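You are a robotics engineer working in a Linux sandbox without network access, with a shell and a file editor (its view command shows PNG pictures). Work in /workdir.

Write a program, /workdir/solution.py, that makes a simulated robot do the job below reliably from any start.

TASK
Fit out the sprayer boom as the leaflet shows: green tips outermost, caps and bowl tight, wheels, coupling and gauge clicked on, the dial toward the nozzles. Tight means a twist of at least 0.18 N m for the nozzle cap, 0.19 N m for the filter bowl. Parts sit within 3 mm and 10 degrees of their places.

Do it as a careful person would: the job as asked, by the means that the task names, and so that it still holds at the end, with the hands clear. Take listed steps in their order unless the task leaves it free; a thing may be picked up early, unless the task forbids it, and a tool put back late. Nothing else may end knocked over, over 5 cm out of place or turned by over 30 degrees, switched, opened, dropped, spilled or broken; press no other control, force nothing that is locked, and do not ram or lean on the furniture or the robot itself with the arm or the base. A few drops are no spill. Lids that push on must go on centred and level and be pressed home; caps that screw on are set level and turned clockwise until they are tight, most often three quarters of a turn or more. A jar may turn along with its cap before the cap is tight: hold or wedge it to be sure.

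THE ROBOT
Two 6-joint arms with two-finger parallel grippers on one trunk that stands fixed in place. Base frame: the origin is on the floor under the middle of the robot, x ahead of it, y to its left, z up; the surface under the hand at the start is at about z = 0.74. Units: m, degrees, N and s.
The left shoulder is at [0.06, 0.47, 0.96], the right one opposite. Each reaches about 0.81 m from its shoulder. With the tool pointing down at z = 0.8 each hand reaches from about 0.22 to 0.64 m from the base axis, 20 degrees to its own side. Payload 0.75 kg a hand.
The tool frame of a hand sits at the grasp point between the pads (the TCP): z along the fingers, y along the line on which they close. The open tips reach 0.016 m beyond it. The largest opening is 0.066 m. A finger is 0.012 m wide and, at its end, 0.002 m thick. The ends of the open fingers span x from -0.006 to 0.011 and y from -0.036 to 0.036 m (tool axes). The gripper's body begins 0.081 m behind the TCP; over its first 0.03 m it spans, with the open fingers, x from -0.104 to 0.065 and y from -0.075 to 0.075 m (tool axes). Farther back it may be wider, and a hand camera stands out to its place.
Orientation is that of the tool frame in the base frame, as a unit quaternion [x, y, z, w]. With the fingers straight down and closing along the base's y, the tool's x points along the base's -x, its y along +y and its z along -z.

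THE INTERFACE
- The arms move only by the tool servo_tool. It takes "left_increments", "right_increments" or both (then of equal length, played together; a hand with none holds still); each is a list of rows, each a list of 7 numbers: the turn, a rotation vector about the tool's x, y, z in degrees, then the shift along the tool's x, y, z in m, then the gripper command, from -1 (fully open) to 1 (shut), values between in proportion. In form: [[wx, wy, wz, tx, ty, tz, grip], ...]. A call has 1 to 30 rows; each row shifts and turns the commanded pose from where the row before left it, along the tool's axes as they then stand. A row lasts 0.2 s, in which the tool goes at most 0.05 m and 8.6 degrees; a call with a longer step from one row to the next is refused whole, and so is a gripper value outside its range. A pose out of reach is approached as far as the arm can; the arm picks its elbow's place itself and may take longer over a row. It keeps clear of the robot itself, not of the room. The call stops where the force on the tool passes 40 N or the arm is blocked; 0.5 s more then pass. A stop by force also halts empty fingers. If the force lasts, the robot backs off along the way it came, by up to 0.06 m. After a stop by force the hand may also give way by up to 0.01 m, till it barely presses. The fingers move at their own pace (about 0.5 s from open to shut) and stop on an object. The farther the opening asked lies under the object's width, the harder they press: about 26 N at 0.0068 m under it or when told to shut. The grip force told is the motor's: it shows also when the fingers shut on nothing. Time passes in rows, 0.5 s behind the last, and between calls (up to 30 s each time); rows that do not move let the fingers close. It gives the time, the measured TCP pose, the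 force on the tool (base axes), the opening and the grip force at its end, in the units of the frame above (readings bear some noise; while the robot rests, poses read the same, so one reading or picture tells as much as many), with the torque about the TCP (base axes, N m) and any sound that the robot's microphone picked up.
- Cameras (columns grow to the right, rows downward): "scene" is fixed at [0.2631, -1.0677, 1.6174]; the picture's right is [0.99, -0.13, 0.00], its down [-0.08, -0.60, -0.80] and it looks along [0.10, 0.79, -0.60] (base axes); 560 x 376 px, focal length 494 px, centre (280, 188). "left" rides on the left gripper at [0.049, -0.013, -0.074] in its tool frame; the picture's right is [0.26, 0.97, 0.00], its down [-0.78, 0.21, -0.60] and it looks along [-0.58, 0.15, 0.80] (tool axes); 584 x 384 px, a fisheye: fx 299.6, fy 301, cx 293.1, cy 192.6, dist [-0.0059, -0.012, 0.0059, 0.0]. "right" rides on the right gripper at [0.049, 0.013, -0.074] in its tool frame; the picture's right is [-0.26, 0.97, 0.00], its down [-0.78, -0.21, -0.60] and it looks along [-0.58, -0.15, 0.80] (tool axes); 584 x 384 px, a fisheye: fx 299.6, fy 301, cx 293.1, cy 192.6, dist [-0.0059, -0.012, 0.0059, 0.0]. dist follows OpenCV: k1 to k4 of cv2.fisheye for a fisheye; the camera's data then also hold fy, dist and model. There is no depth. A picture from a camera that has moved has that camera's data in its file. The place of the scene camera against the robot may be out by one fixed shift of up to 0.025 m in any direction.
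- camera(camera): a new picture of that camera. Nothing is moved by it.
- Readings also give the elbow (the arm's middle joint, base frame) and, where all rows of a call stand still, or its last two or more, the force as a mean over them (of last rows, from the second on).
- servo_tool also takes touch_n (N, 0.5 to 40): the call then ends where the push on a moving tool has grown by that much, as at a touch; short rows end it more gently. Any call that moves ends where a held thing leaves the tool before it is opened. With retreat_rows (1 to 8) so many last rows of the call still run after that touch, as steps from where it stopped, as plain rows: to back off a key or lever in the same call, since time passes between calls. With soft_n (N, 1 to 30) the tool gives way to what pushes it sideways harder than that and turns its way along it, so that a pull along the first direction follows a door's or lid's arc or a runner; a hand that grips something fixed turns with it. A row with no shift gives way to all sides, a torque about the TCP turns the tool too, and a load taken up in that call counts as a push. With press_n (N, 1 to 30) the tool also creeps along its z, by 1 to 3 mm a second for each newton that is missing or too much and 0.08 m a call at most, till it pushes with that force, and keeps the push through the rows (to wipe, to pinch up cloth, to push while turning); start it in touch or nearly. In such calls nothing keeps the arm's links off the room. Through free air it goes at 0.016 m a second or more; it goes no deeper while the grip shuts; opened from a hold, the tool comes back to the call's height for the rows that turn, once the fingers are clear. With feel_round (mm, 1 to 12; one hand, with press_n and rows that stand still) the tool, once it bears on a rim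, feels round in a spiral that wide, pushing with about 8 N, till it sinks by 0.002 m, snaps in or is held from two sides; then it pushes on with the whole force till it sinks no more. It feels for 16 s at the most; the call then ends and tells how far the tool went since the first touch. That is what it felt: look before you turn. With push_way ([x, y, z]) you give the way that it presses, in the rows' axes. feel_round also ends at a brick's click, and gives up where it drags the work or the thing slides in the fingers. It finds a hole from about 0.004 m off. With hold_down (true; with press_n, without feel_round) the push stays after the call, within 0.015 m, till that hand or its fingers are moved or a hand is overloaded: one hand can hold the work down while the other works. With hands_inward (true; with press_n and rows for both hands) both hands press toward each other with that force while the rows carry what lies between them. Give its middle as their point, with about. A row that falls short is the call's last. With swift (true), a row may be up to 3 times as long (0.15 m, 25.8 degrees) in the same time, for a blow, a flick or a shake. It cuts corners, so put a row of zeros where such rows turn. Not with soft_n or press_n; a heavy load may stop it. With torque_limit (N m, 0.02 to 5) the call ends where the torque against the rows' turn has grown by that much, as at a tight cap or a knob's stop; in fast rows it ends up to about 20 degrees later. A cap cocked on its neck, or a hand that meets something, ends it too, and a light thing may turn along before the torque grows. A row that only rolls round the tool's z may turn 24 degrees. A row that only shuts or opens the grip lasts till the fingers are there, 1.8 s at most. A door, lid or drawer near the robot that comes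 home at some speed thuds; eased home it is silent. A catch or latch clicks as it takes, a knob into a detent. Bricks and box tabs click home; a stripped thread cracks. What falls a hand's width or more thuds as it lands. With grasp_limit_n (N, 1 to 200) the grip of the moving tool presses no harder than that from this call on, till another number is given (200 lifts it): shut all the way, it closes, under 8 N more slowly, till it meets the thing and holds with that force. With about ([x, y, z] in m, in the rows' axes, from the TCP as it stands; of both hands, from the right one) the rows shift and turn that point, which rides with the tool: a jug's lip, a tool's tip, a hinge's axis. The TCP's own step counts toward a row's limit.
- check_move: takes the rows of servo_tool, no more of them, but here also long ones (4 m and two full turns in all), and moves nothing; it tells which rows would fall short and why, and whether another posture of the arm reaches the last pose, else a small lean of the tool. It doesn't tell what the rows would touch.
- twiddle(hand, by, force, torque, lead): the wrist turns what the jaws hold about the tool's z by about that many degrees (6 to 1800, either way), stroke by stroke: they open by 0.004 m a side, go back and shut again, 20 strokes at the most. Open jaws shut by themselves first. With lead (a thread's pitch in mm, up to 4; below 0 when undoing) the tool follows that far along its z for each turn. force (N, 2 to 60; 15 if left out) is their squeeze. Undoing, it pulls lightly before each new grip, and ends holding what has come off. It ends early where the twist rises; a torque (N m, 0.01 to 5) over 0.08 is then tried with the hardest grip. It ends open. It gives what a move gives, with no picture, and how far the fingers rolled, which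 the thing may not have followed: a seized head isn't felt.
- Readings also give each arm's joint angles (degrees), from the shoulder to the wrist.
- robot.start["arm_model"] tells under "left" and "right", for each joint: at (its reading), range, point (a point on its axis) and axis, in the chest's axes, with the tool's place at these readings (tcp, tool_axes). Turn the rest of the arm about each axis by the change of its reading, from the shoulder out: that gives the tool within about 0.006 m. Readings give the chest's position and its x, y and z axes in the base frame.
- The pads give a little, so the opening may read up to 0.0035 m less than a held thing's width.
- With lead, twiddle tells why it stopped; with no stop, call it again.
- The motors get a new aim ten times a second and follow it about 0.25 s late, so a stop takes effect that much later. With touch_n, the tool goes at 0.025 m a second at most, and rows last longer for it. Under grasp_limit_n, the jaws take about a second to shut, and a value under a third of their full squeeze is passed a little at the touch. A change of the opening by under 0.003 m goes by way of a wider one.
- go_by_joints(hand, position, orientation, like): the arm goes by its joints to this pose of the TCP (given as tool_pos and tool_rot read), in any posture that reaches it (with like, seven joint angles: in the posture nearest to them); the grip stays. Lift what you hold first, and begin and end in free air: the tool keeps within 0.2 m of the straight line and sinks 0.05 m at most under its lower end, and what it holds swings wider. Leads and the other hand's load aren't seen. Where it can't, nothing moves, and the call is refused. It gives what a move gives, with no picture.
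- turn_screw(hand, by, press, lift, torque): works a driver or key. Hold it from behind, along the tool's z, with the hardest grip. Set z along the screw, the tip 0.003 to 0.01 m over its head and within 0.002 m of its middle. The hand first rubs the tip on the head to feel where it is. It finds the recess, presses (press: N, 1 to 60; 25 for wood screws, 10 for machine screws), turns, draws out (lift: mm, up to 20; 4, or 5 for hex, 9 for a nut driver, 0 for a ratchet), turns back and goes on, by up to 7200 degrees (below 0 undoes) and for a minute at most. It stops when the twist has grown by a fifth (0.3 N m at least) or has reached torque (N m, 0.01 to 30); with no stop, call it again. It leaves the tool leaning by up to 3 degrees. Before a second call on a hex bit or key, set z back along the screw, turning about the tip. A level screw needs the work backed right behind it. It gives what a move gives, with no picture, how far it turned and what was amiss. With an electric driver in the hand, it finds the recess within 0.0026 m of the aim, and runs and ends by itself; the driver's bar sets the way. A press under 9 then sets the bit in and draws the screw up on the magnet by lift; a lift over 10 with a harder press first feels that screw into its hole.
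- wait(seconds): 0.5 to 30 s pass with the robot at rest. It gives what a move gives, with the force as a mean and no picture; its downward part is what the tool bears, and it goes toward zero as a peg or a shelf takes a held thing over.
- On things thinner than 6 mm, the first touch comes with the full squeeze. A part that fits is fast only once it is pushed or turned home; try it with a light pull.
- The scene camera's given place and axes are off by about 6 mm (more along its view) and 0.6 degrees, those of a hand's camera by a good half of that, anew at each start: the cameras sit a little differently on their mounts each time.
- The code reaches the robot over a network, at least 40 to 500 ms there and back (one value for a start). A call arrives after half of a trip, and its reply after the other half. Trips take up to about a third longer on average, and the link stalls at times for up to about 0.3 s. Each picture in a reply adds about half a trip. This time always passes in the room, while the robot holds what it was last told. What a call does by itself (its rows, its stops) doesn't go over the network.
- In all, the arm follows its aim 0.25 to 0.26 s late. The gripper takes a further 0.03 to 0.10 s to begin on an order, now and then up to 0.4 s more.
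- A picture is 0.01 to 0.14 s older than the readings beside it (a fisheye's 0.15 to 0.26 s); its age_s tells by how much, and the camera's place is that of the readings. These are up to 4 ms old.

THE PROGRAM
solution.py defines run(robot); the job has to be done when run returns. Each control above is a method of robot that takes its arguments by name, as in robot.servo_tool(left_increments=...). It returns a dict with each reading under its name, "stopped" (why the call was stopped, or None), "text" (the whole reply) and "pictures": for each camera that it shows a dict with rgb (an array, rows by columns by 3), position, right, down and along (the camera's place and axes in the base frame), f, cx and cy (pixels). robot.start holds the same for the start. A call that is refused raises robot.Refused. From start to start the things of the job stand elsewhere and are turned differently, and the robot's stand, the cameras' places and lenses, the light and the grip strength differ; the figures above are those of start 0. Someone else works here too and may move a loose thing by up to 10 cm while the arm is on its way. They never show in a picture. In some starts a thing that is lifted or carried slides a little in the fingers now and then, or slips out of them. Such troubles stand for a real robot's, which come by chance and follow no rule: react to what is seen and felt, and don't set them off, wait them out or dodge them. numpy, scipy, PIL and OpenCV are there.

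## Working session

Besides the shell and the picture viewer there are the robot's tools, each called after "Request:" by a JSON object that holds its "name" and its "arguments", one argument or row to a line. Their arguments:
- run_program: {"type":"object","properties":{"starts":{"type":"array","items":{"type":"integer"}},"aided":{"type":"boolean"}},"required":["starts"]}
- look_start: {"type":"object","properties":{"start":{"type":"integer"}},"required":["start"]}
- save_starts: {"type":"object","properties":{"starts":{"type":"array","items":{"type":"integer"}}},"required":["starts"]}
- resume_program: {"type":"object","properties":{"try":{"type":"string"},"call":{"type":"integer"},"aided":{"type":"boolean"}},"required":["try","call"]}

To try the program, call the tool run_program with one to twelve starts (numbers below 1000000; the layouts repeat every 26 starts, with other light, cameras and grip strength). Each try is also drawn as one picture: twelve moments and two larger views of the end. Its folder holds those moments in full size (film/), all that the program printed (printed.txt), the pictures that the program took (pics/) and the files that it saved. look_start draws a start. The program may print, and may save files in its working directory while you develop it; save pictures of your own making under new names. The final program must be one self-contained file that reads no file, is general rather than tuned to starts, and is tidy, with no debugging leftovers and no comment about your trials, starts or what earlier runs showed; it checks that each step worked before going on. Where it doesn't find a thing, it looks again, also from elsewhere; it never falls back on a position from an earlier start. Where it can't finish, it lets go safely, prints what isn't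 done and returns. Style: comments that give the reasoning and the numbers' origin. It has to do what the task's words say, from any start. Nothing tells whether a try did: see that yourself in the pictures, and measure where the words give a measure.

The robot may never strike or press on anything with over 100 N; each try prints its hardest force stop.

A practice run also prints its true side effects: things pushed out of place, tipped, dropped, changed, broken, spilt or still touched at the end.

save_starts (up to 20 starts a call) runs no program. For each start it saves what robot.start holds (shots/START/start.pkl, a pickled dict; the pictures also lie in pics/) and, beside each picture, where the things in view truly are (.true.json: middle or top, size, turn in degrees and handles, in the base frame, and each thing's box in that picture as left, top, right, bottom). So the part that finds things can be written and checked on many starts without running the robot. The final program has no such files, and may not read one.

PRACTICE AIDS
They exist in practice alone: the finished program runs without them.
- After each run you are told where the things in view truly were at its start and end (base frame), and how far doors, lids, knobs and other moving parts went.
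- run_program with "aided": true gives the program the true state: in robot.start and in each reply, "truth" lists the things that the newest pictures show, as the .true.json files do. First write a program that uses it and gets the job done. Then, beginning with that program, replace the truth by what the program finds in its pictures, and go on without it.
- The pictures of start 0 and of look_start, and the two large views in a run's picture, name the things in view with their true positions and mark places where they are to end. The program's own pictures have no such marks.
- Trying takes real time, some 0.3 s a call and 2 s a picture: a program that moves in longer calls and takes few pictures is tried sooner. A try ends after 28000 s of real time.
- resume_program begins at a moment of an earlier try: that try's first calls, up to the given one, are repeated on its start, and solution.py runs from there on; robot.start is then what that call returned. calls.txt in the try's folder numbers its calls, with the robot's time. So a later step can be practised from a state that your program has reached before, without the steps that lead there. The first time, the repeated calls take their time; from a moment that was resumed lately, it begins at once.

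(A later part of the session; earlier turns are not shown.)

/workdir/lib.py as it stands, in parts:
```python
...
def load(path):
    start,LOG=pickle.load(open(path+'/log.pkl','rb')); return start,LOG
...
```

Request:
{"name": "run_program", "arguments": {
  "starts": [130,131,132,133,134,135,136,137,138,139,140,141]
}}

```text
start 130: the program ran to its end; ended at 1899 s after 894 calls; force stops 0; side effects: none; picture: runs/017_start130/film.png
truly, at the start (base frame, m): nozzle strainer middle [0.371, 0.285, 0.754], turned -33.0 degrees; green spray tip middle [0.279, 0.227, 0.751], turned 127.0 degrees; nozzle strainer middle [0.287, 0.437, 0.754], turned -31.0 degrees; red spray tip middle [0.604, 0.317, 0.751], turned -126.0 degrees; nozzle strainer middle [0.377, 0.543, 0.754], turned -88.0 degrees; red spray tip middle [0.475, 0.162, 0.761], turned 149.0 degrees; nozzle strainer middle [0.335, 0.153, 0.754], turned 78.0 degrees; filter screen middle [0.338, -0.248, 0.766], turned 43.0 degrees; nozzle cap middle [0.351, 0.348, 0.749], turned 94.0 degrees; nozzle cap middle [0.594, 0.387, 0.749], turned 84.0 degrees; nozzle cap middle [0.289, -0.008, 0.749], turned -55.0 degrees; nozzle cap middle [0.584, 0.208, 0.749], turned 159.0 degrees; filter bowl middle [0.363, 0.035, 0.77], turned -50.0 degrees; valve wheel middle [0.56, -0.237, 0.75], turned -8.0 degrees; valve wheel middle [0.392, -0.446, 0.75], turned -69.0 degrees; pressure gauge middle [0.384, -0.376, 0.778], turned 28.0 degrees
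truly, at the end (base frame, m): green spray tip middle [0.435, -0.129, 0.823], turned 44.0 degrees; red spray tip middle [0.435, -0.029, 0.823], turned -116.0 degrees; nozzle cap middle [0.435, 0.17, 0.813], turned -83.0 degrees; nozzle cap middle [0.435, -0.03, 0.813], turned -73.0 degrees; nozzle cap middle [0.435, 0.07, 0.813], turned 97.0 degrees; nozzle cap middle [0.435, -0.13, 0.813], turned -120.0 degrees; filter bowl middle [0.519, 0.062, 0.819], turned -84.0 degrees; valve wheel middle [0.478, 0.12, 0.809], turned 12.0 degrees; valve wheel middle [0.478, -0.08, 0.809], turned -108.0 degrees; pressure gauge middle [0.519, -0.012, 0.829], turned -90.0 degrees; hose coupling middle [0.519, 0.185, 0.815], turned 62.0 degrees; tip block middle [0.45, 0.345, 0.747], turned -90.0 degrees; gauge block middle [0.535, -0.34, 0.75], turned -90.0 degrees; strainer block middle [0.535, 0.345, 0.748], turned -90.0 degrees
The boom is fitted out.

start 131: the program ran to its end; ended at 2329 s after 971 calls; force stops 0; side effects: none; picture: runs/017_start131/film.png
truly, at the start (base frame, m): nozzle strainer middle [0.332, 0.249, 0.754], turned -83.0 degrees; green spray tip middle [0.499, -0.071, 0.761], turned -109.0 degrees; nozzle strainer middle [0.618, 0.125, 0.754], turned 45.0 degrees; red spray tip middle [0.416, 0.136, 0.748], turned -121.0 degrees; nozzle strainer middle [0.489, 0.41, 0.754], turned -81.0 degrees; red spray tip middle [0.606, -0.025, 0.751], turned -60.0 degrees; nozzle strainer middle [0.336, -0.034, 0.754], turned 23.0 degrees; green spray tip middle [0.624, 0.046, 0.751], turned -176.0 degrees; filter screen middle [0.615, -0.236, 0.766], turned 88.0 degrees; nozzle cap middle [0.342, 0.296, 0.749], turned -172.0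 degrees; nozzle cap middle [0.375, 0.151, 0.749], turned -84.0 degrees; nozzle cap middle [0.679, 0.144, 0.749], turned 91.0 degrees; nozzle cap middle [0.294, 0.145, 0.749], turned 133.0 degrees; filter bowl middle [0.366, -0.359, 0.77], turned 80.0 degrees; valve wheel middle [0.316, -0.11, 0.75], turned 111.0 degrees; valve wheel middle [0.622, -0.185, 0.75], turned 66.0 degrees
truly, at the end (base frame, m): green spray tip middle [0.435, 0.07, 0.823], turned 70.0 degrees; red spray tip middle [0.435, -0.03, 0.823], turned 176.0 degrees; red spray tip middle [0.436, -0.129, 0.823], turned -8.0 degrees; green spray tip middle [0.435, -0.23, 0.823], turned -174.0 degrees; nozzle cap middle [0.435, -0.13, 0.813], turned 103.0 degrees; nozzle cap middle [0.435, 0.07, 0.813], turned 56.0 degrees; nozzle cap middle [0.435, -0.23, 0.813], turned -63.0 degrees; nozzle cap middle [0.435, -0.03, 0.813], turned -139.0 degrees; filter bowl middle [0.519, -0.038, 0.819], turned 47.0 degrees; valve wheel middle [0.478, 0.02, 0.809], turned 133.0 degrees; valve wheel middle [0.478, -0.18, 0.809], turned 37.0 degrees; pressure gauge middle [0.519, -0.112, 0.829], turned -90.0 degrees; hose coupling middle [0.519, 0.085, 0.815], turned -174.0 degrees; gauge block middle [0.535, -0.44, 0.75], turned -90.0 degrees
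The boom is fitted out.

start 132: the program ran to its end; ended at 2203 s after 942 calls; force stops 0; side effects: none; picture: runs/017_start132/film.png
truly, at the start (base frame, m): nozzle strainer middle [0.314, 0.146, 0.754], turned -139.0 degrees; green spray tip middle [0.402, 0.034, 0.761], turned -51.0 degrees; nozzle strainer middle [0.414, 0.536, 0.754], turned -22.0 degrees; red spray tip middle [0.281, 0.421, 0.751], turned 166.0 degrees; nozzle strainer middle [0.729, 0.316, 0.754], turned -96.0 degrees; red spray tip middle [0.369, 0.47, 0.751], turned 87.0 degrees; nozzle strainer middle [0.657, 0.142, 0.754], turned -173.0 degrees; green spray tip middle [0.366, 0.276, 0.751], turned 64.0 degrees; filter screen middle [0.314, -0.033, 0.766], turned -17.0 degrees; nozzle cap middle [0.38, 0.337, 0.749], turned -142.0 degrees; nozzle cap middle [0.312, 0.059, 0.749], turned 60.0 degrees; nozzle cap middle [0.308, 0.292, 0.749], turned -8.0 degrees; filter bowl middle [0.354, -0.265, 0.77], turned 26.0 degrees; valve wheel middle [0.657, -0.068, 0.75], turned 2.0 degrees; valve wheel middle [0.479, -0.218, 0.75], turned -119.0 degrees; pressure gauge middle [0.458, -0.434, 0.778], turned 32.0 degrees
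truly, at the end (base frame, m): red spray tip middle [0.435, -0.03, 0.823], turned 4.0 degrees; green spray tip middle [0.435, -0.13, 0.823], turned -27.0 degrees; nozzle cap middle [0.435, 0.07, 0.813], turned -63.0 degrees; nozzle cap middle [0.435, 0.17, 0.813], turned 114.0 degrees; nozzle cap middle [0.435, -0.03, 0.813], turned 65.0 degrees; nozzle cap middle [0.435, -0.13, 0.813], turned 93.0 degrees; filter bowl middle [0.519, 0.062, 0.819], turned 175.0 degrees; valve wheel middle [0.478, -0.08, 0.809], turned -73.0 degrees; valve wheel middle [0.478, 0.12, 0.809], turned -49.0 degrees; pressure gauge middle [0.519, -0.012, 0.829], turned -90.0 degrees; hose coupling middle [0.519, 0.185, 0.815], turned -70.0 degrees; tip block middle [0.45, 0.345, 0.747], turned -90.0 degrees; gauge block middle [0.535, -0.34, 0.75], turned -90.0 degrees; strainer block middle [0.535, 0.345, 0.748], turned -90.0 degrees
Setback: the green tip is no longer where it was.
Setback: the green tip has slid too far in the fingers.
The boom is fitted out.

start 133: the program ran to its end; ended at 1656 s after 861 calls; force stops 0; side effects: none; picture: runs/017_start133/film.png
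truly, at the start (base frame, m): nozzle strainer middle [0.29, -0.057, 0.754], turned 45.0 degrees; green spray tip middle [0.402, -0.02, 0.761], turned 106.0 degrees; nozzle strainer middle [0.618, 0.086, 0.754], turned 8.0 degrees; red spray tip middle [0.652, -0.136, 0.751], turned -75.0 degrees; nozzle strainer middle [0.345, 0.114, 0.754], turned 107.0 degrees; red spray tip middle [0.398, 0.245, 0.751], turned 80.0 degrees; nozzle strainer middle [0.372, -0.11, 0.754], turned -74.0 degrees; green spray tip middle [0.282, 0.176, 0.751], turned 18.0 degrees; filter screen middle [0.603, -0.388, 0.766], turned -69.0 degrees; nozzle cap middle [0.362, 0.325, 0.749], turned -60.0 degrees; nozzle cap middle [0.303, -0.114, 0.749], turned 63.0 degrees; nozzle cap middle [0.62, 0.014, 0.749], turned 139.0 degrees; nozzle cap middle [0.593, -0.119, 0.749], turned 27.0 degrees; filter bowl middle [0.454, -0.631, 0.77], turned 6.0 degrees; valve wheel middle [0.43, -0.53, 0.75], turned -61.0 degrees; valve wheel middle [0.374, -0.241, 0.75], turned 66.0 degrees
truly, at the end (base frame, m): green spray tip middle [0.435, -0.03, 0.823], turned 130.0 degrees; red spray tip middle [0.435, -0.13, 0.823], turned 19.0 degrees; red spray tip middle [0.436, -0.23, 0.823], turned 78.0 degrees; nozzle cap middle [0.435, -0.23, 0.813], turned 89.0 degrees; nozzle cap middle [0.435, -0.03, 0.813], turned -156.0 degrees; nozzle cap middle [0.435, -0.33, 0.813], turned -96.0 degrees; nozzle cap middle [0.435, -0.13, 0.813], turned -167.0 degrees; valve wheel middle [0.478, -0.08, 0.809], turned 156.0 degrees; gauge block middle [0.535, -0.54, 0.75], turned -90.0 degrees
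The boom is fitted out.

start 134: the program ran to its end; ended at 2029 s after 1014 calls; force stops 0; side effects: none; picture: runs/017_start134/film.png
truly, at the start (base frame, m): nozzle strainer middle [0.354, 0.093, 0.754], turned 105.0 degrees; green spray tip middle [0.388, 0.145, 0.751], turned -81.0 degrees; nozzle strainer middle [0.59, 0.162, 0.754], turned -17.0 degrees; red spray tip middle [0.469, -0.005, 0.761], turned 134.0 degrees; nozzle strainer middle [0.598, 0.208, 0.754], turned 113.0 degrees; red spray tip middle [0.549, 0.049, 0.761], turned -23.0 degrees; nozzle strainer middle [0.62, -0.03, 0.754], turned 106.0 degrees; green spray tip middle [0.63, 0.092, 0.751], turned 64.0 degrees; filter screen middle [0.294, -0.316, 0.766], turned 106.0 degrees; nozzle cap middle [0.282, 0.057, 0.749], turned 6.0 degrees; nozzle cap middle [0.423, 0.389, 0.749], turned -153.0 degrees; nozzle cap middle [0.369, 0.311, 0.749], turned 150.0 degrees; nozzle cap middle [0.303, 0.126, 0.749], turned -69.0 degrees; filter bowl middle [0.315, -0.171, 0.77], turned -155.0 degrees; valve wheel middle [0.483, -0.346, 0.75], turned 129.0 degrees; valve wheel middle [0.378, -0.371, 0.75], turned 13.0 degrees
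truly, at the end (base frame, m): red spray tip middle [0.435, -0.031, 0.823], turned 154.0 degrees; red spray tip middle [0.435, -0.131, 0.823], turned -82.0 degrees; green spray tip middle [0.435, -0.23, 0.823], turned 6.0 degrees; nozzle cap middle [0.435, -0.03, 0.813], turned 93.0 degrees; nozzle cap middle [0.435, 0.07, 0.813], turned -112.0 degrees; nozzle cap middle [0.435, -0.23, 0.813], turned -74.0 degrees; nozzle cap middle [0.435, -0.13, 0.813], turned 105.0 degrees; filter bowl middle [0.519, -0.038, 0.819], turned -57.0 degrees; valve wheel middle [0.478, 0.02, 0.809], turned 83.0 degrees; valve wheel middle [0.478, -0.18, 0.809], turned 0.0 degrees; pressure gauge middle [0.519, -0.112, 0.829], turned -90.0 degrees; hose coupling middle [0.519, 0.085, 0.815], turned 37.0 degrees; gauge block middle [0.535, -0.44, 0.75], turned -90.0 degrees; tip block middle [0.45, 0.245, 0.747], turned -90.0 degrees
Setback: the left hand has met something.
Setback: the strainer is no longer where it was.
Setback: the cap is no longer where it was.
Setback: the cap is no longer where it was.
Setback: the filter bowl has slid too far in the fingers.
Setback: the gauge is no longer where it was.
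The boom is fitted out.

start 135: the program ran to its end; ended at 2081 s after 969 calls; force stops 0; side effects: none; picture: runs/017_start135/film.png
truly, at the start (base frame, m): nozzle strainer middle [0.342, 0.354, 0.754], turned -33.0 degrees; green spray tip middle [0.282, 0.046, 0.751], turned 2.0 degrees; nozzle strainer middle [0.519, 0.465, 0.754], turned -172.0 degrees; red spray tip middle [0.317, 0.418, 0.751], turned -75.0 degrees; nozzle strainer middle [0.61, 0.186, 0.754], turned 44.0 degrees; red spray tip middle [0.632, 0.389, 0.751], turned 151.0 degrees; nozzle strainer middle [0.621, 0.018, 0.754], turned -168.0 degrees; green spray tip middle [0.498, 0.326, 0.748], turned 63.0 degrees; filter screen middle [0.375, -0.412, 0.766], turned -46.0 degrees; nozzle cap middle [0.331, 0.213, 0.749], turned -156.0 degrees; nozzle cap middle [0.357, 0.134, 0.749], turned 136.0 degrees; nozzle cap middle [0.607, 0.322, 0.749], turned -155.0 degrees; nozzle cap middle [0.327, 0.283, 0.749], turned -92.0 degrees; filter bowl middle [0.397, -0.267, 0.77], turned 176.0 degrees; valve wheel middle [0.311, -0.155, 0.75], turned -51.0 degrees; valve wheel middle [0.46, -0.28, 0.75], turned -60.0 degrees
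truly, at the end (base frame, m): green spray tip middle [0.435, 0.17, 0.823], turned -9.0 degrees; red spray tip middle [0.435, -0.03, 0.823], turned 138.0 degrees; red spray tip middle [0.435, 0.07, 0.823], turned 162.0 degrees; green spray tip middle [0.435, -0.13, 0.823], turned -153.0 degrees; nozzle cap middle [0.435, 0.17, 0.813], turned -97.0 degrees; nozzle cap middle [0.435, -0.13, 0.813], turned 63.0 degrees; nozzle cap middle [0.435, -0.03, 0.813], turned -98.0 degrees; nozzle cap middle [0.435, 0.07, 0.813], turned -63.0 degrees; filter bowl middle [0.519, 0.062, 0.819], turned -119.0 degrees; valve wheel middle [0.478, 0.12, 0.809], turned -109.0 degrees; valve wheel middle [0.478, -0.08, 0.809], turned -132.0 degrees; pressure gauge middle [0.519, -0.012, 0.829], turned -91.0 degrees; hose coupling middle [0.519, 0.185, 0.815], turned -46.0 degrees; tip block middle [0.45, 0.345, 0.747], turned -90.0 degrees; gauge block middle [0.535, -0.34, 0.75], turned -90.0 degrees; strainer block middle [0.536, 0.345, 0.748], turned -90.0 degrees
Setback: the left hand has met something.
Setback: the cap is no longer where it was.
The boom is fitted out.

start 136: the program ran to its end; ended at 2497 s after 1040 calls; force stops 0; side effects: none; picture: runs/017_start136/film.png
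truly, at the start (base frame, m): nozzle strainer middle [0.36, 0.236, 0.754], turned -30.0 degrees; green spray tip middle [0.337, 0.294, 0.751], turned -137.0 degrees; nozzle strainer middle [0.508, 0.457, 0.754], turned 141.0 degrees; red spray tip middle [0.289, 0.35, 0.751], turned 56.0 degrees; nozzle strainer middle [0.3, -0.023, 0.754], turned -68.0 degrees; red spray tip middle [0.308, 0.188, 0.751], turned -117.0 degrees; nozzle strainer middle [0.577, -0.161, 0.754], turned -5.0 degrees; green spray tip middle [0.468, 0.128, 0.751], turned 178.0 degrees; filter screen middle [0.355, -0.319, 0.766], turned 143.0 degrees; nozzle cap middle [0.364, 0.178, 0.749], turned 128.0 degrees; nozzle cap middle [0.295, 0.069, 0.749], turned 118.0 degrees; nozzle cap middle [0.689, 0.213, 0.749], turned 100.0 degrees; nozzle cap middle [0.611, -0.044, 0.749], turned 132.0 degrees; filter bowl middle [0.33, -0.122, 0.77], turned 17.0 degrees; valve wheel middle [0.356, 0.085, 0.75], turned -103.0 degrees; valve wheel middle [0.437, -0.432, 0.75], turned -144.0 degrees
truly, at the end (base frame, m): red spray tip middle [0.435, -0.129, 0.823], turned 25.0 degrees; red spray tip middle [0.435, -0.03, 0.823], turned 155.0 degrees; green spray tip middle [0.435, -0.23, 0.823], turned 157.0 degrees; nozzle cap middle [0.435, -0.03, 0.813], turned -49.0 degrees; nozzle cap middle [0.435, -0.13, 0.813], turned -65.0 degrees; nozzle cap middle [0.435, -0.23, 0.813], turned -158.0 degrees; filter bowl middle [0.519, -0.038, 0.819], turned -139.0 degrees; valve wheel middle [0.478, 0.02, 0.809], turned -47.0 degrees; valve wheel middle [0.478, -0.18, 0.809], turned 105.0 degrees; pressure gauge middle [0.519, -0.112, 0.829], turned -90.0 degrees; hose coupling middle [0.519, 0.085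, 0.815], turned 128.0 degrees; gauge block middle [0.535, -0.44, 0.75], turned -90.0 degrees; tip block middle [0.45, 0.245, 0.747], turned -90.0 degrees
Setback: the cap is not in the hand as it should be.
Setback: the cap is no longer where it was.
The boom is fitted out.

start 137: the program ran to its end; ended at 1505 s after 760 calls; force stops 0; side effects: none; picture: runs/017_start137/film.png
truly, at the start (base frame, m): nozzle strainer middle [0.542, 0.273, 0.754], turned -115.0 degrees; green spray tip middle [0.551, 0.227, 0.751], turned 171.0 degrees; nozzle strainer middle [0.346, 0.393, 0.754], turned -125.0 degrees; red spray tip middle [0.541, 0.51, 0.751], turned 92.0 degrees; nozzle strainer middle [0.55, 0.159, 0.754], turned 144.0 degrees; red spray tip middle [0.322, 0.678, 0.751], turned -76.0 degrees; nozzle strainer middle [0.273, 0.587, 0.754], turned 56.0 degrees; green spray tip middle [0.664, 0.439, 0.751], turned 114.0 degrees; filter screen middle [0.602, 0.172, 0.766], turned -75.0 degrees; nozzle cap middle [0.288, 0.381, 0.749], turned -176.0 degrees; nozzle cap middle [0.266, 0.191, 0.749], turned 7.0 degrees; nozzle cap middle [0.6, 0.288, 0.749], turned 109.0 degrees; nozzle cap middle [0.275, 0.301, 0.749], turned -102.0 degrees; filter bowl middle [0.286, 0.07, 0.77], turned -178.0 degrees; valve wheel middle [0.614, -0.025, 0.75], turned 71.0 degrees; valve wheel middle [0.308, -0.085, 0.75], turned 149.0 degrees
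truly, at the end (base frame, m): green spray tip middle [0.385, 0.32, 0.823], turned 98.0 degrees; red spray tip middle [0.384, 0.12, 0.823], turned -11.0 degrees; red spray tip middle [0.384, 0.22, 0.823], turned -27.0 degrees; green spray tip middle [0.385, 0.019, 0.823], turned 139.0 degrees; nozzle cap middle [0.385, 0.02, 0.813], turned -114.0 degrees; nozzle cap middle [0.385, 0.32, 0.813], turned 120.0 degrees; nozzle cap middle [0.385, 0.22, 0.813], turned -83.0 degrees; nozzle cap middle [0.385, 0.12, 0.813], turned 8.0 degrees; filter bowl middle [0.469, 0.212, 0.819], turned -13.0 degrees; valve wheel middle [0.428, 0.07, 0.809], turned 74.0 degrees; valve wheel middle [0.428, 0.27, 0.809], turned -145.0 degrees; pressure gauge middle [0.469, 0.138, 0.829], turned -90.0 degrees; hose coupling middle [0.469, 0.335, 0.815], turned -180.0 degrees; tip block middle [0.4, 0.495, 0.747], turned -90.0 degrees; strainer block middle [0.485, 0.495, 0.748], turned -90.0 degrees
Setback: the strainer is no longer where it was.
The boom is fitted out.

start 138: the program ran to its end; ended at 1697 s after 828 calls; force stops 0; side effects: none; picture: runs/017_start138/film.png
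truly, at the start (base frame, m): nozzle strainer middle [0.692, 0.309, 0.754], turned -150.0 degrees; green spray tip middle [0.62, 0.155, 0.751], turned 157.0 degrees; nozzle strainer middle [0.489, 0.223, 0.754], turned 0.0 degrees; red spray tip middle [0.481, 0.489, 0.751], turned -100.0 degrees; nozzle strainer middle [0.299, 0.099, 0.754], turned -72.0 degrees; red spray tip middle [0.632, 0.252, 0.751], turned 177.0 degrees; nozzle strainer middle [0.36, 0.25, 0.754], turned -130.0 degrees; green spray tip middle [0.311, 0.355, 0.751], turned 107.0 degrees; nozzle cap middle [0.652, 0.481, 0.749], turned 90.0 degrees; nozzle cap middle [0.309, 0.166, 0.749], turned -163.0 degrees; nozzle cap middle [0.612, 0.096, 0.749], turned -32.0 degrees; nozzle cap middle [0.338, 0.034, 0.749], turned -68.0 degrees; filter bowl middle [0.475, -0.252, 0.77], turned 144.0 degrees; valve wheel middle [0.286, -0.19, 0.75], turned 70.0 degrees; valve wheel middle [0.637, -0.32, 0.75], turned -175.0 degrees; pressure gauge middle [0.323, -0.049, 0.778], turned -6.0 degrees
truly, at the end (base frame, m): green spray tip middle [0.435, -0.13, 0.823], turned 155.0 degrees; red spray tip middle [0.435, 0.07, 0.823], turned 158.0 degrees; red spray tip middle [0.435, -0.03, 0.823], turned 128.0 degrees; green spray tip middle [0.435, 0.171, 0.823], turned 24.0 degrees; nozzle cap middle [0.435, -0.03, 0.813], turned 165.0 degrees; nozzle cap middle [0.435, 0.17, 0.813], turned -77.0 degrees; nozzle cap middle [0.435, -0.13, 0.813], turned 2.0 degrees; nozzle cap middle [0.435, 0.07, 0.813], turned 141.0 degrees; filter bowl middle [0.519, 0.062, 0.819], turned -51.0 degrees; valve wheel middle [0.478, 0.12, 0.809], turned -180.0 degrees; valve wheel middle [0.478, -0.08, 0.809],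 turned 167.0 degrees; pressure gauge middle [0.519, -0.012, 0.829], turned -90.0 degrees; hose coupling middle [0.52, 0.185, 0.815], turned -40.0 degrees; tip block middle [0.45, 0.345, 0.747], turned -90.0 degrees; strainer block middle [0.535, 0.345, 0.748], turned -90.0 degrees; gauge block middle [0.535, -0.34, 0.75], turned -90.0 degrees
The boom is fitted out.

start 139: the program ran to its end; ended at 1881 s after 906 calls; force stops 0; side effects: none; picture: runs/017_start139/film.png
truly, at the start (base frame, m): nozzle strainer middle [0.324, 0.459, 0.754], turned -106.0 degrees; green spray tip middle [0.609, 0.08, 0.751], turned -46.0 degrees; nozzle strainer middle [0.291, 0.302, 0.754], turned -82.0 degrees; red spray tip middle [0.37, 0.289, 0.751], turned 111.0 degrees; nozzle strainer middle [0.646, 0.186, 0.754], turned 160.0 degrees; red spray tip middle [0.394, 0.006, 0.761], turned 94.0 degrees; nozzle strainer middle [0.481, 0.479, 0.754], turned -123.0 degrees; green spray tip middle [0.352, 0.141, 0.751], turned -47.0 degrees; filter screen middle [0.357, -0.285, 0.766], turned 159.0 degrees; nozzle cap middle [0.587, 0.207, 0.749], turned 3.0 degrees; nozzle cap middle [0.301, 0.032, 0.749], turned 145.0 degrees; nozzle cap middle [0.649, 0.329, 0.749], turned 20.0 degrees; nozzle cap middle [0.331, 0.381, 0.749], turned 153.0 degrees; filter bowl middle [0.593, 0.004, 0.77], turned 83.0 degrees; valve wheel middle [0.506, -0.216, 0.75], turned 177.0 degrees; valve wheel middle [0.419, -0.355, 0.75], turned 124.0 degrees
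truly, at the end (base frame, m): green spray tip middle [0.435, -0.13, 0.823], turned -170.0 degrees; red spray tip middle [0.435, 0.07, 0.823], turned -125.0 degrees; red spray tip middle [0.434, -0.03, 0.823], turned 127.0 degrees; green spray tip middle [0.435, 0.17, 0.823], turned -56.0 degrees; nozzle cap middle [0.435, 0.07, 0.813], turned 109.0 degrees; nozzle cap middle [0.435, 0.17, 0.813], turned -40.0 degrees; nozzle cap middle [0.435, -0.03, 0.813], turned 105.0 degrees; nozzle cap middle [0.435, -0.13, 0.813], turned -140.0 degrees; filter bowl middle [0.519, 0.062, 0.819], turned 176.0 degrees; valve wheel middle [0.478, 0.12, 0.809], turned -108.0 degrees; valve wheel middle [0.478, -0.08, 0.809], turned 61.0 degrees; pressure gauge middle [0.519, -0.012, 0.829], turned -90.0 degrees; hose coupling middle [0.519, 0.185, 0.815], turned -132.0 degrees; tip block middle [0.45, 0.345, 0.747], turned -90.0 degrees; gauge block middle [0.535, -0.34, 0.75], turned -90.0 degrees; strainer block middle [0.535, 0.345, 0.748], turned -90.0 degrees
Setback: the left hand has met something.
The boom is fitted out.

start 140: the program ran to its end; ended at 1659 s after 905 calls; force stops 0; side effects: none; picture: runs/017_start140/film.png
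truly, at the start (base frame, m): nozzle strainer middle [0.646, 0.219, 0.754], turned -39.0 degrees; green spray tip middle [0.359, -0.049, 0.751], turned -48.0 degrees; nozzle strainer middle [0.366, 0.277, 0.754], turned -58.0 degrees; red spray tip middle [0.6, 0.332, 0.751], turned -68.0 degrees; nozzle strainer middle [0.287, 0.025, 0.754], turned -14.0 degrees; red spray tip middle [0.403, -0.038, 0.761], turned -139.0 degrees; nozzle strainer middle [0.722, 0.182, 0.754], turned 99.0 degrees; green spray tip middle [0.289, 0.29, 0.751], turned -3.0 degrees; filter screen middle [0.545, -0.33, 0.766], turned -163.0 degrees; nozzle cap middle [0.314, 0.411, 0.749], turned 84.0 degrees; nozzle cap middle [0.6, -0.051, 0.749], turned 13.0 degrees; nozzle cap middle [0.319, 0.202, 0.749], turned 167.0 degrees; nozzle cap middle [0.398, 0.378, 0.749], turned 96.0 degrees; filter bowl middle [0.337, -0.269, 0.77], turned -113.0 degrees; valve wheel middle [0.601, -0.221, 0.75], turned 81.0 degrees; valve wheel middle [0.302, -0.048, 0.75], turned -97.0 degrees
truly, at the end (base frame, m): green spray tip middle [0.435, -0.23, 0.823], turned -34.0 degrees; red spray tip middle [0.435, -0.131, 0.823], turned -95.0 degrees; red spray tip middle [0.435, -0.03, 0.823], turned -136.0 degrees; green spray tip middle [0.435, 0.07, 0.823], turned 118.0 degrees; nozzle cap middle [0.435, -0.23, 0.813], turned -75.0 degrees; nozzle cap middle [0.435, -0.13, 0.813], turned -111.0 degrees; nozzle cap middle [0.435, -0.03, 0.813], turned -85.0 degrees; nozzle cap middle [0.435, 0.07, 0.813], turned 126.0 degrees; filter bowl middle [0.519, -0.038, 0.819], turned -55.0 degrees; valve wheel middle [0.478, -0.18, 0.809], turned 59.0 degrees; valve wheel middle [0.478, 0.02, 0.809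], turned -131.0 degrees; pressure gauge middle [0.519, -0.112, 0.829], turned -90.0 degrees; hose coupling middle [0.519, 0.084, 0.815], turned -33.0 degrees; gauge block middle [0.535, -0.44, 0.75], turned -90.0 degrees; tip block middle [0.45, 0.245, 0.747], turned -90.0 degrees
Setback: the strainer is no longer where it was.
The boom is fitted out.

start 141: the program ran to its end; ended at 1931 s after 868 calls; force stops 0; side effects: none; picture: runs/017_start141/film.png
truly, at the start (base frame, m): nozzle strainer middle [0.735, 0.28, 0.754], turned 133.0 degrees; green spray tip middle [0.613, 0.258, 0.751], turned 53.0 degrees; nozzle strainer middle [0.392, 0.253, 0.754], turned 3.0 degrees; red spray tip middle [0.399, -0.051, 0.761], turned 111.0 degrees; nozzle strainer middle [0.319, 0.015, 0.754], turned 1.0 degrees; red spray tip middle [0.264, 0.018, 0.751], turned -69.0 degrees; nozzle strainer middle [0.417, 0.441, 0.754], turned -72.0 degrees; green spray tip middle [0.473, 0.053, 0.761], turned -108.0 degrees; filter screen middle [0.314, -0.2, 0.766], turned -179.0 degrees; nozzle cap middle [0.373, 0.199, 0.749], turned 104.0 degrees; nozzle cap middle [0.301, 0.143, 0.749], turned -119.0 degrees; nozzle cap middle [0.334, -0.117, 0.749], turned -151.0 degrees; nozzle cap middle [0.332, 0.284, 0.749], turned 37.0 degrees; filter bowl middle [0.353, -0.33, 0.77], turned 113.0 degrees; valve wheel middle [0.39, -0.417, 0.75], turned 142.0 degrees; valve wheel middle [0.441, -0.508, 0.75], turned -55.0 degrees
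truly, at the end (base frame, m): green spray tip middle [0.435, -0.23, 0.823], turned 51.0 degrees; red spray tip middle [0.435, -0.13, 0.823], turned 117.0 degrees; red spray tip middle [0.435, -0.03, 0.823], turned 176.0 degrees; nozzle cap middle [0.435, -0.13, 0.813], turned -75.0 degrees; nozzle cap middle [0.435, 0.07, 0.813], turned 127.0 degrees; nozzle cap middle [0.435, -0.03, 0.813], turned 9.0 degrees; nozzle cap middle [0.435, -0.23, 0.813], turned -75.0 degrees; filter bowl middle [0.519, -0.038, 0.819], turned -173.0 degrees; valve wheel middle [0.478, -0.18, 0.809], turned 120.0 degrees; valve wheel middle [0.478, 0.02, 0.809], turned 36.0 degrees; pressure gauge middle [0.519, -0.112, 0.829], turned -90.0 degrees; hose coupling middle [0.519, 0.085, 0.815], turned 145.0 degrees; gauge block middle [0.535, -0.44, 0.75], turned -90.0 degrees; tip block middle [0.45, 0.245, 0.747], turned -90.0 degrees
The boom is fitted out.
```

View /workdir/runs/017_start133/film.png

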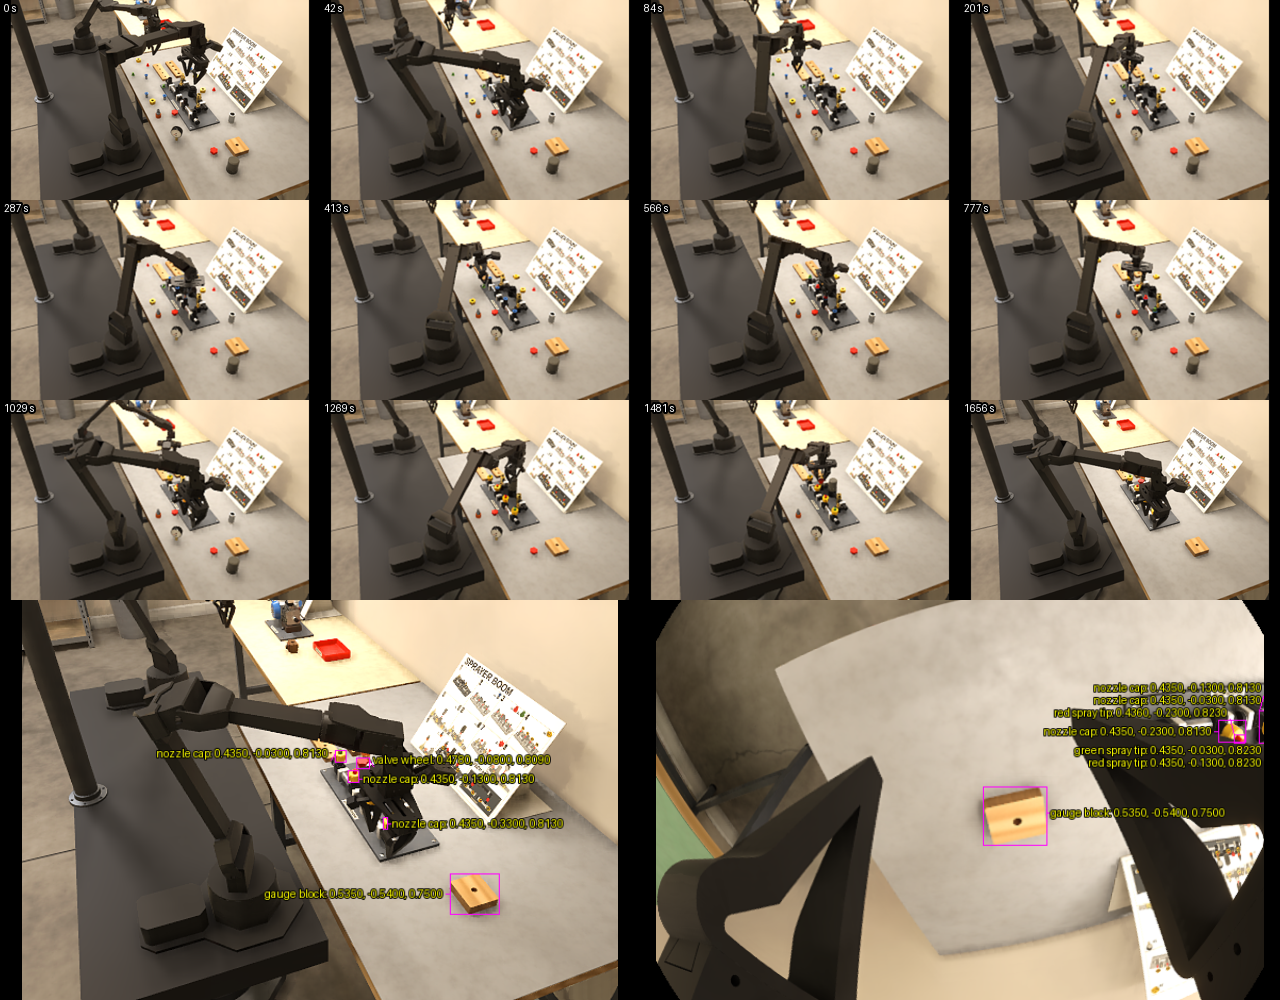

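```bash
cd /workdir && cp -r src bak/src_017 && ls runs/017_start133 runs/017_start133/film && cat d6.py && grep -h "REVIEW" runs/017_start133/note.txt | cut -c1-160
```

```text
runs/017_start133:
calls.txt
film
film.png
log.pkl
note.txt
pics
printed.txt
solution.py

runs/017_start133/film:
00_0s.png
01_42s.png
02_84s.png
03_201s.png
04_287s.png
05_413s.png
06_566s.png
07_777s.png
08_1029s.png
09_1269s.png
10_1481s.png
11_1656s.png
import re,sys
run=sys.argv[1]
for s in sys.argv[2:]:
    L=open(f'runs/{run}_start{s}/note.txt').read().split('\n'); cur=None; out=[]; gf=[]
    for l in L:
        if ' SEAT ' in l:
            if cur and len(cur)>1: out.append(cur)
            cur=[l.split('SEAT ')[1].split(' mm')[0].replace('filter ','').replace(' at ','')+l[:l.index(']')+1]] if ('cap' in l or 'bowl' in l) else None
        elif cur is not None:
            if ' step ' in l: cur.append('%d'%round(100*float(re.search(r'twist (\S+)',l).group(1))))
            elif ' yaw ' in l and 'held' not in l and 'moved' not in l and 'REVIEW' not in l:
                m=re.search(r'tilt \d+ yaw (\S+)',l); cur.append('|%s|'%(m.group(1) if m else '?'))
            elif ' regrip ' in l and not cur[-1].startswith('|'): cur.append('|')
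            elif 'REVIEW' in l:
                m=re.search(r'tilt \d+ yaw (\S+)',l); cur.append('=%s'%(m.group(1) if m else '?'))
            elif 'TROUBLE' in l: cur.append('T!')
            elif ' shut ' in l: gf.append(float(l.split()[3]))
    print('start',s,'grip',min(gf),max(gf))
    for c in out: print('  ',c[0],' '.join(c[1:][-15:]))
[78]   REVIEW strainer at 150 mm along the boom 1 (array([-0.01, -0.06,  0.33]), 0) home True fast True 
[100]   REVIEW strainer at 50 mm along the boom 1 (array([-0.  , -0.01,  0.44]), 0) home True fast True 
[122]   REVIEW strainer at -50 mm along the boom 1 (array([-0.04, -0.1 ,  0.2 ]), 0) home True fast True 
[166]   REVIEW strainer at -150 mm along the boom 1 (array([0.03, 0.  , 0.51]), 0) home True fast True 
[188]   REVIEW green tip at 150 mm along the boom 1 (array([ 0.02,  0.15, -0.66]), 1) home True fast True 
[212]   REVIEW red tip at 50 mm along the boom 1 (array([-0.32, -0.37, -0.6 ]), 0) home True fast True 
[254]   REVIEW red tip at -50 mm along the boom 1 (array([ 0.24, -0.11,  1.24]), 1) home True fast True 
[274]   REVIEW green tip at -150 mm along the boom 1 (array([ 0.22,  0.48, -0.45]), 1) home True fast True 
[327]   REVIEW cap at 150 mm along the boom 1 (array([-0.39,  0.14,  0.26]), 0) home True fast True 
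[380]   REVIEW cap at 50 mm along the boom 1 (array([-0.08, -0.02,  0.58]), 1) home True fast True 
[459]   REVIEW cap at -50 mm along the boom 1 (array([-0.07,  0.16,  0.08]), 1) home True fast True 
[560]   REVIEW cap at -150 mm along the boom 1 (array([ 0.06, -0.03,  0.43]), 0) home True fast True 
[585]   REVIEW filter screen at 42 mm along the boom 1 (array([ 0.03, -0.21, -0.91]), 1) home True fast True 
[748]   REVIEW filter bowl at 42 mm along the boom 1 (array([ 0.68, -0.49, -0.66]), 1) home True fast True 
[775]   REVIEW valve wheel at 100 mm along the boom 1 (array([-0.25,  0.1 ,  0.53]), 1) home True fast True 
[803]   REVIEW valve wheel at -100 mm along the boom 1 (array([-0.07, -0.01,  1.02]), 1) home True fast True 
[830]   REVIEW gauge at -32 mm along the boom 1 (array([ 0.93,  0.02, -1.17]), 1) home True fast True 
[860]   REVIEW coupling at 165 mm along the boom 1 (array([-0.33,  0.17,  0.47]), 1) home True fast True 
```

```bash
cd /workdir && export OMP_NUM_THREADS=1 && ls runs/017_start133/pics | tail -5; ls runs/017_start133/pics | wc -l; cat > last.py <<'EOF'
# last.py RUN START... : the program's last picture(s) of each start
import sys,glob,pickle,cv2,numpy as np
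run=sys.argv[1]; ims=[]
for s in sys.argv[2:]:
    start,LOG=pickle.load(open(f'runs/{run}_start{s}/log.pkl','rb')); C=[e for e in LOG if e[0]=='camera']
    for e in C[-7],C[-1]:
        p=list(e[2]['pictures'].values())[0]; ims.append(cv2.imdecode(p['rgb'],1)[:,:,::-1])
cv2.imwrite('last.png',np.vstack([np.hstack(ims[i:i+2]) for i in range(0,len(ims),2)]))
EOF
python3 last.py 017 133; python3 d6.py 017 130 131 132 133 134 135 136 137 138 139 140 141 | sed 's/|?|/|/g; s/=?//' | awk '{ if ($1=="start") print; else { n=NF; s=$1; for(i=(n-7>2?n-7:2);i<=n;i++) s=s" "$i; printf "   %s;", s; if ($1 ~ /bowl/) print "" } }'
```

```text
897_right.png
899_right.json
899_right.png
918_right.json
918_right.png
308
start 130 grip 31.2 32.6
   cap150[273] 1 -1 -4 -1 4 31 | 53;   cap50[328] 0 1 0 -2 0 29 | 55;   cap-50[381] -5 -2 -2 -3 0 59 | 51;   cap-150[444] 3 3 8 3 7 46 | 45;   bowl42[538] 6 | -2 5 16 32 | 53;
start 131 grip 21.4 22.5
   cap150[366] -2 1 -2 1 6 23 | 46;   cap50[420] 6 12 8 86 | 15 2 22;   cap-50[484] 0 3 4 -5 10 42 | 33;   cap-150[561] 7 2 2 2 3 25 | 28;   bowl42[654] 3 | 1 2 18 23 | 50;
start 132 grip 19.4 20.5
   cap150[293] -5 5 -5 -2 3 31 | 32;   cap50[381] -4 -1 13 11 | 36 | 36;   cap-50[441] -1 2 2 18 | 32 | 43;   cap-150[506] -3 0 4 1 14 28 | 26;   bowl42[601] -4 4 5 19 27 | 19 48;
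start 133 grip 29.6 30.4
   cap150[274] 3 1 0 -1 2 41 | 51;   cap50[327] -1 -2 0 2 0 35 | 63;   cap-50[380] 7 2 4 3 -1 30 | 41;   cap-150[459] 6 2 1 -8 4 46 | 41;   bowl42[585] -3 1 2 18 33 | 17 75;
start 134 grip 23.4 24.5
   cap150[357] T!;   cap150[363] T!;   cap150[375] 0 -2 -1 2 6 34 | 44;   cap50[432] 0 0 3 4 | 28 | 33;   cap-50[495] -2 0 0 4 4 37 | 33;   cap-150[550] 3 1 -1 7 4 42 | 29;   bowl42[649] T! =?;
   bowl42[673] -1 16 21 | 16 48 | 26;
start 135 grip 32.4 33.5
   cap150[352] T!;   cap150[358] -2 -1 -1 -2 0 27 | 50;   cap50[413] 3 0 -1 -5 0 41 | 49;   cap-50[468] 2 3 0 1 2 47 | 49;   cap-150[533] 3 -4 0 0 9 30 | 31;   bowl42[645] -3 0 -3 1 12 24 | 65;
start 136 grip 28.4 29.7
   cap150[327] -1 3 -1 -5 11 59 | 56;   cap50[382] 5 0 -1 -2 -1 24 | 47;   cap-50[446] -4 0 0 5 1 39 | 41;   cap-150[526] T!;   cap-150[547] T!;   cap-150[551] -2 2 -2 1 38 | 18 30;   bowl42[682] 4 -1 8 14 22 | 13 69;
start 137 grip 32.6 33.4
   cap150[228] 5 | -5 17 48 | 20 61;   cap50[310] 1 -2 -2 0 -3 33 | 61;   cap-50[366] 2 2 6 -1 6 41 | 69;   cap-150[419] 3 -1 0 0 17 60 | 51;   bowl42[494] 0 0 2 -4 4 21 | 38;
start 138 grip 22.4 24.0
   cap150[228] 1 2 5 5 -1 41 | 32;   cap50[280] 3 2 -3 0 -3 32 | 30;   cap-50[333] 2 3 -1 5 6 40 | 34;   cap-150[397] 0 1 2 13 24 | 17 22;   bowl42[497] 4 | 2 19 23 | 19 32;
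start 139 grip 32.3 33.5
   cap150[271] -4 -1 1 -1 3 40 | 47;   cap50[326] 8 3 4 -1 10 35 | 61;   cap-50[382] -3 -3 0 -1 2 55 | 76;   cap-150[442] -7 2 -2 1 18 50 | 55;   bowl42[561] -1 | -1 4 18 30 | 67;
start 140 grip 32.4 33.5
   cap150[320] -5 -5 0 3 4 25 | 26;   cap50[376] -1 1 -4 -4 4 50 | 26;   cap-50[436] 1 -4 -5 7 | 27 | 31;   cap-150[499] 5 8 0 0 9 50 | 47;   bowl42[596] 2 -2 -1 0 9 25 | 40;
start 141 grip 24.3 25.8
   cap150[274] 0 -3 -2 0 4 25 | 29;   cap50[326] -3 2 -3 3 3 22 | 30;   cap-50[379] 9 0 5 5 -1 32 | 33;   cap-150[454] 8 10 7 3 1 34 | 33;   bowl42[550] -3 2 -2 10 | 25 | 30;
```

View /workdir/last.png

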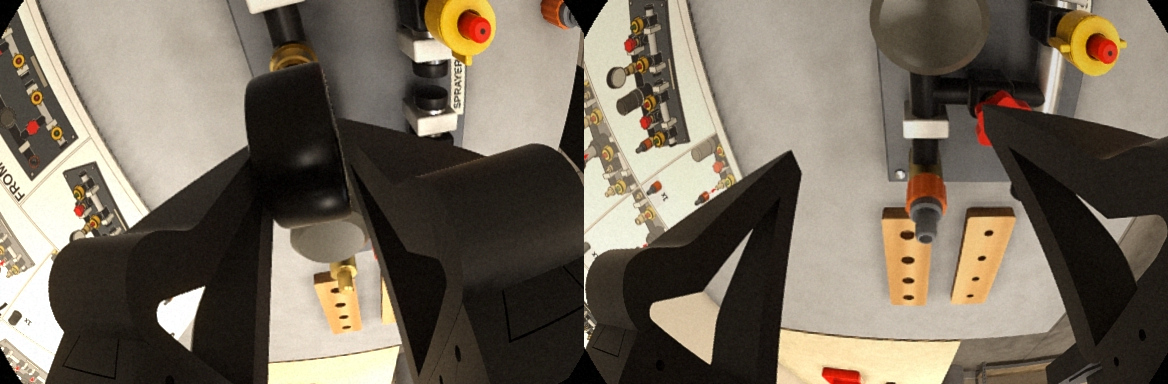

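```bash
cd /workdir && for s in 132 134 135 136 139; do echo == $s; grep -n "TROUBLE" runs/017_start$s/note.txt | cut -d: -f2 | cut -c1-90; done; grep -h "heard" runs/017_start*/note.txt | sed -E 's/^\[[0-9]+\] *//; s/[0-9.]+/N/g' | cut -c1-100 | sort | uniq -c | sort -rn | head
```

```text
== 132
[159] TROUBLE the green tip is no longer where it was
[249] TROUBLE the green tip has slid too far in the fingers
== 134
[80] TROUBLE the left hand has met something
[107] TROUBLE the strainer is no longer where it was
[363] TROUBLE the cap is no longer where it was
[375] TROUBLE the cap is no longer where it was
[660] TROUBLE the filter bowl has slid too far in the fingers
[929] TROUBLE the gauge is no longer where it was
== 135
[301] TROUBLE the left hand has met something
[358] TROUBLE the cap is no longer where it was
== 136
[544] TROUBLE the cap is not in the hand as it should be
[551] TROUBLE the cap is no longer where it was
== 139
[233] TROUBLE the left hand has met something
     49 ! heard: snap
      1 ! heard: pop
```

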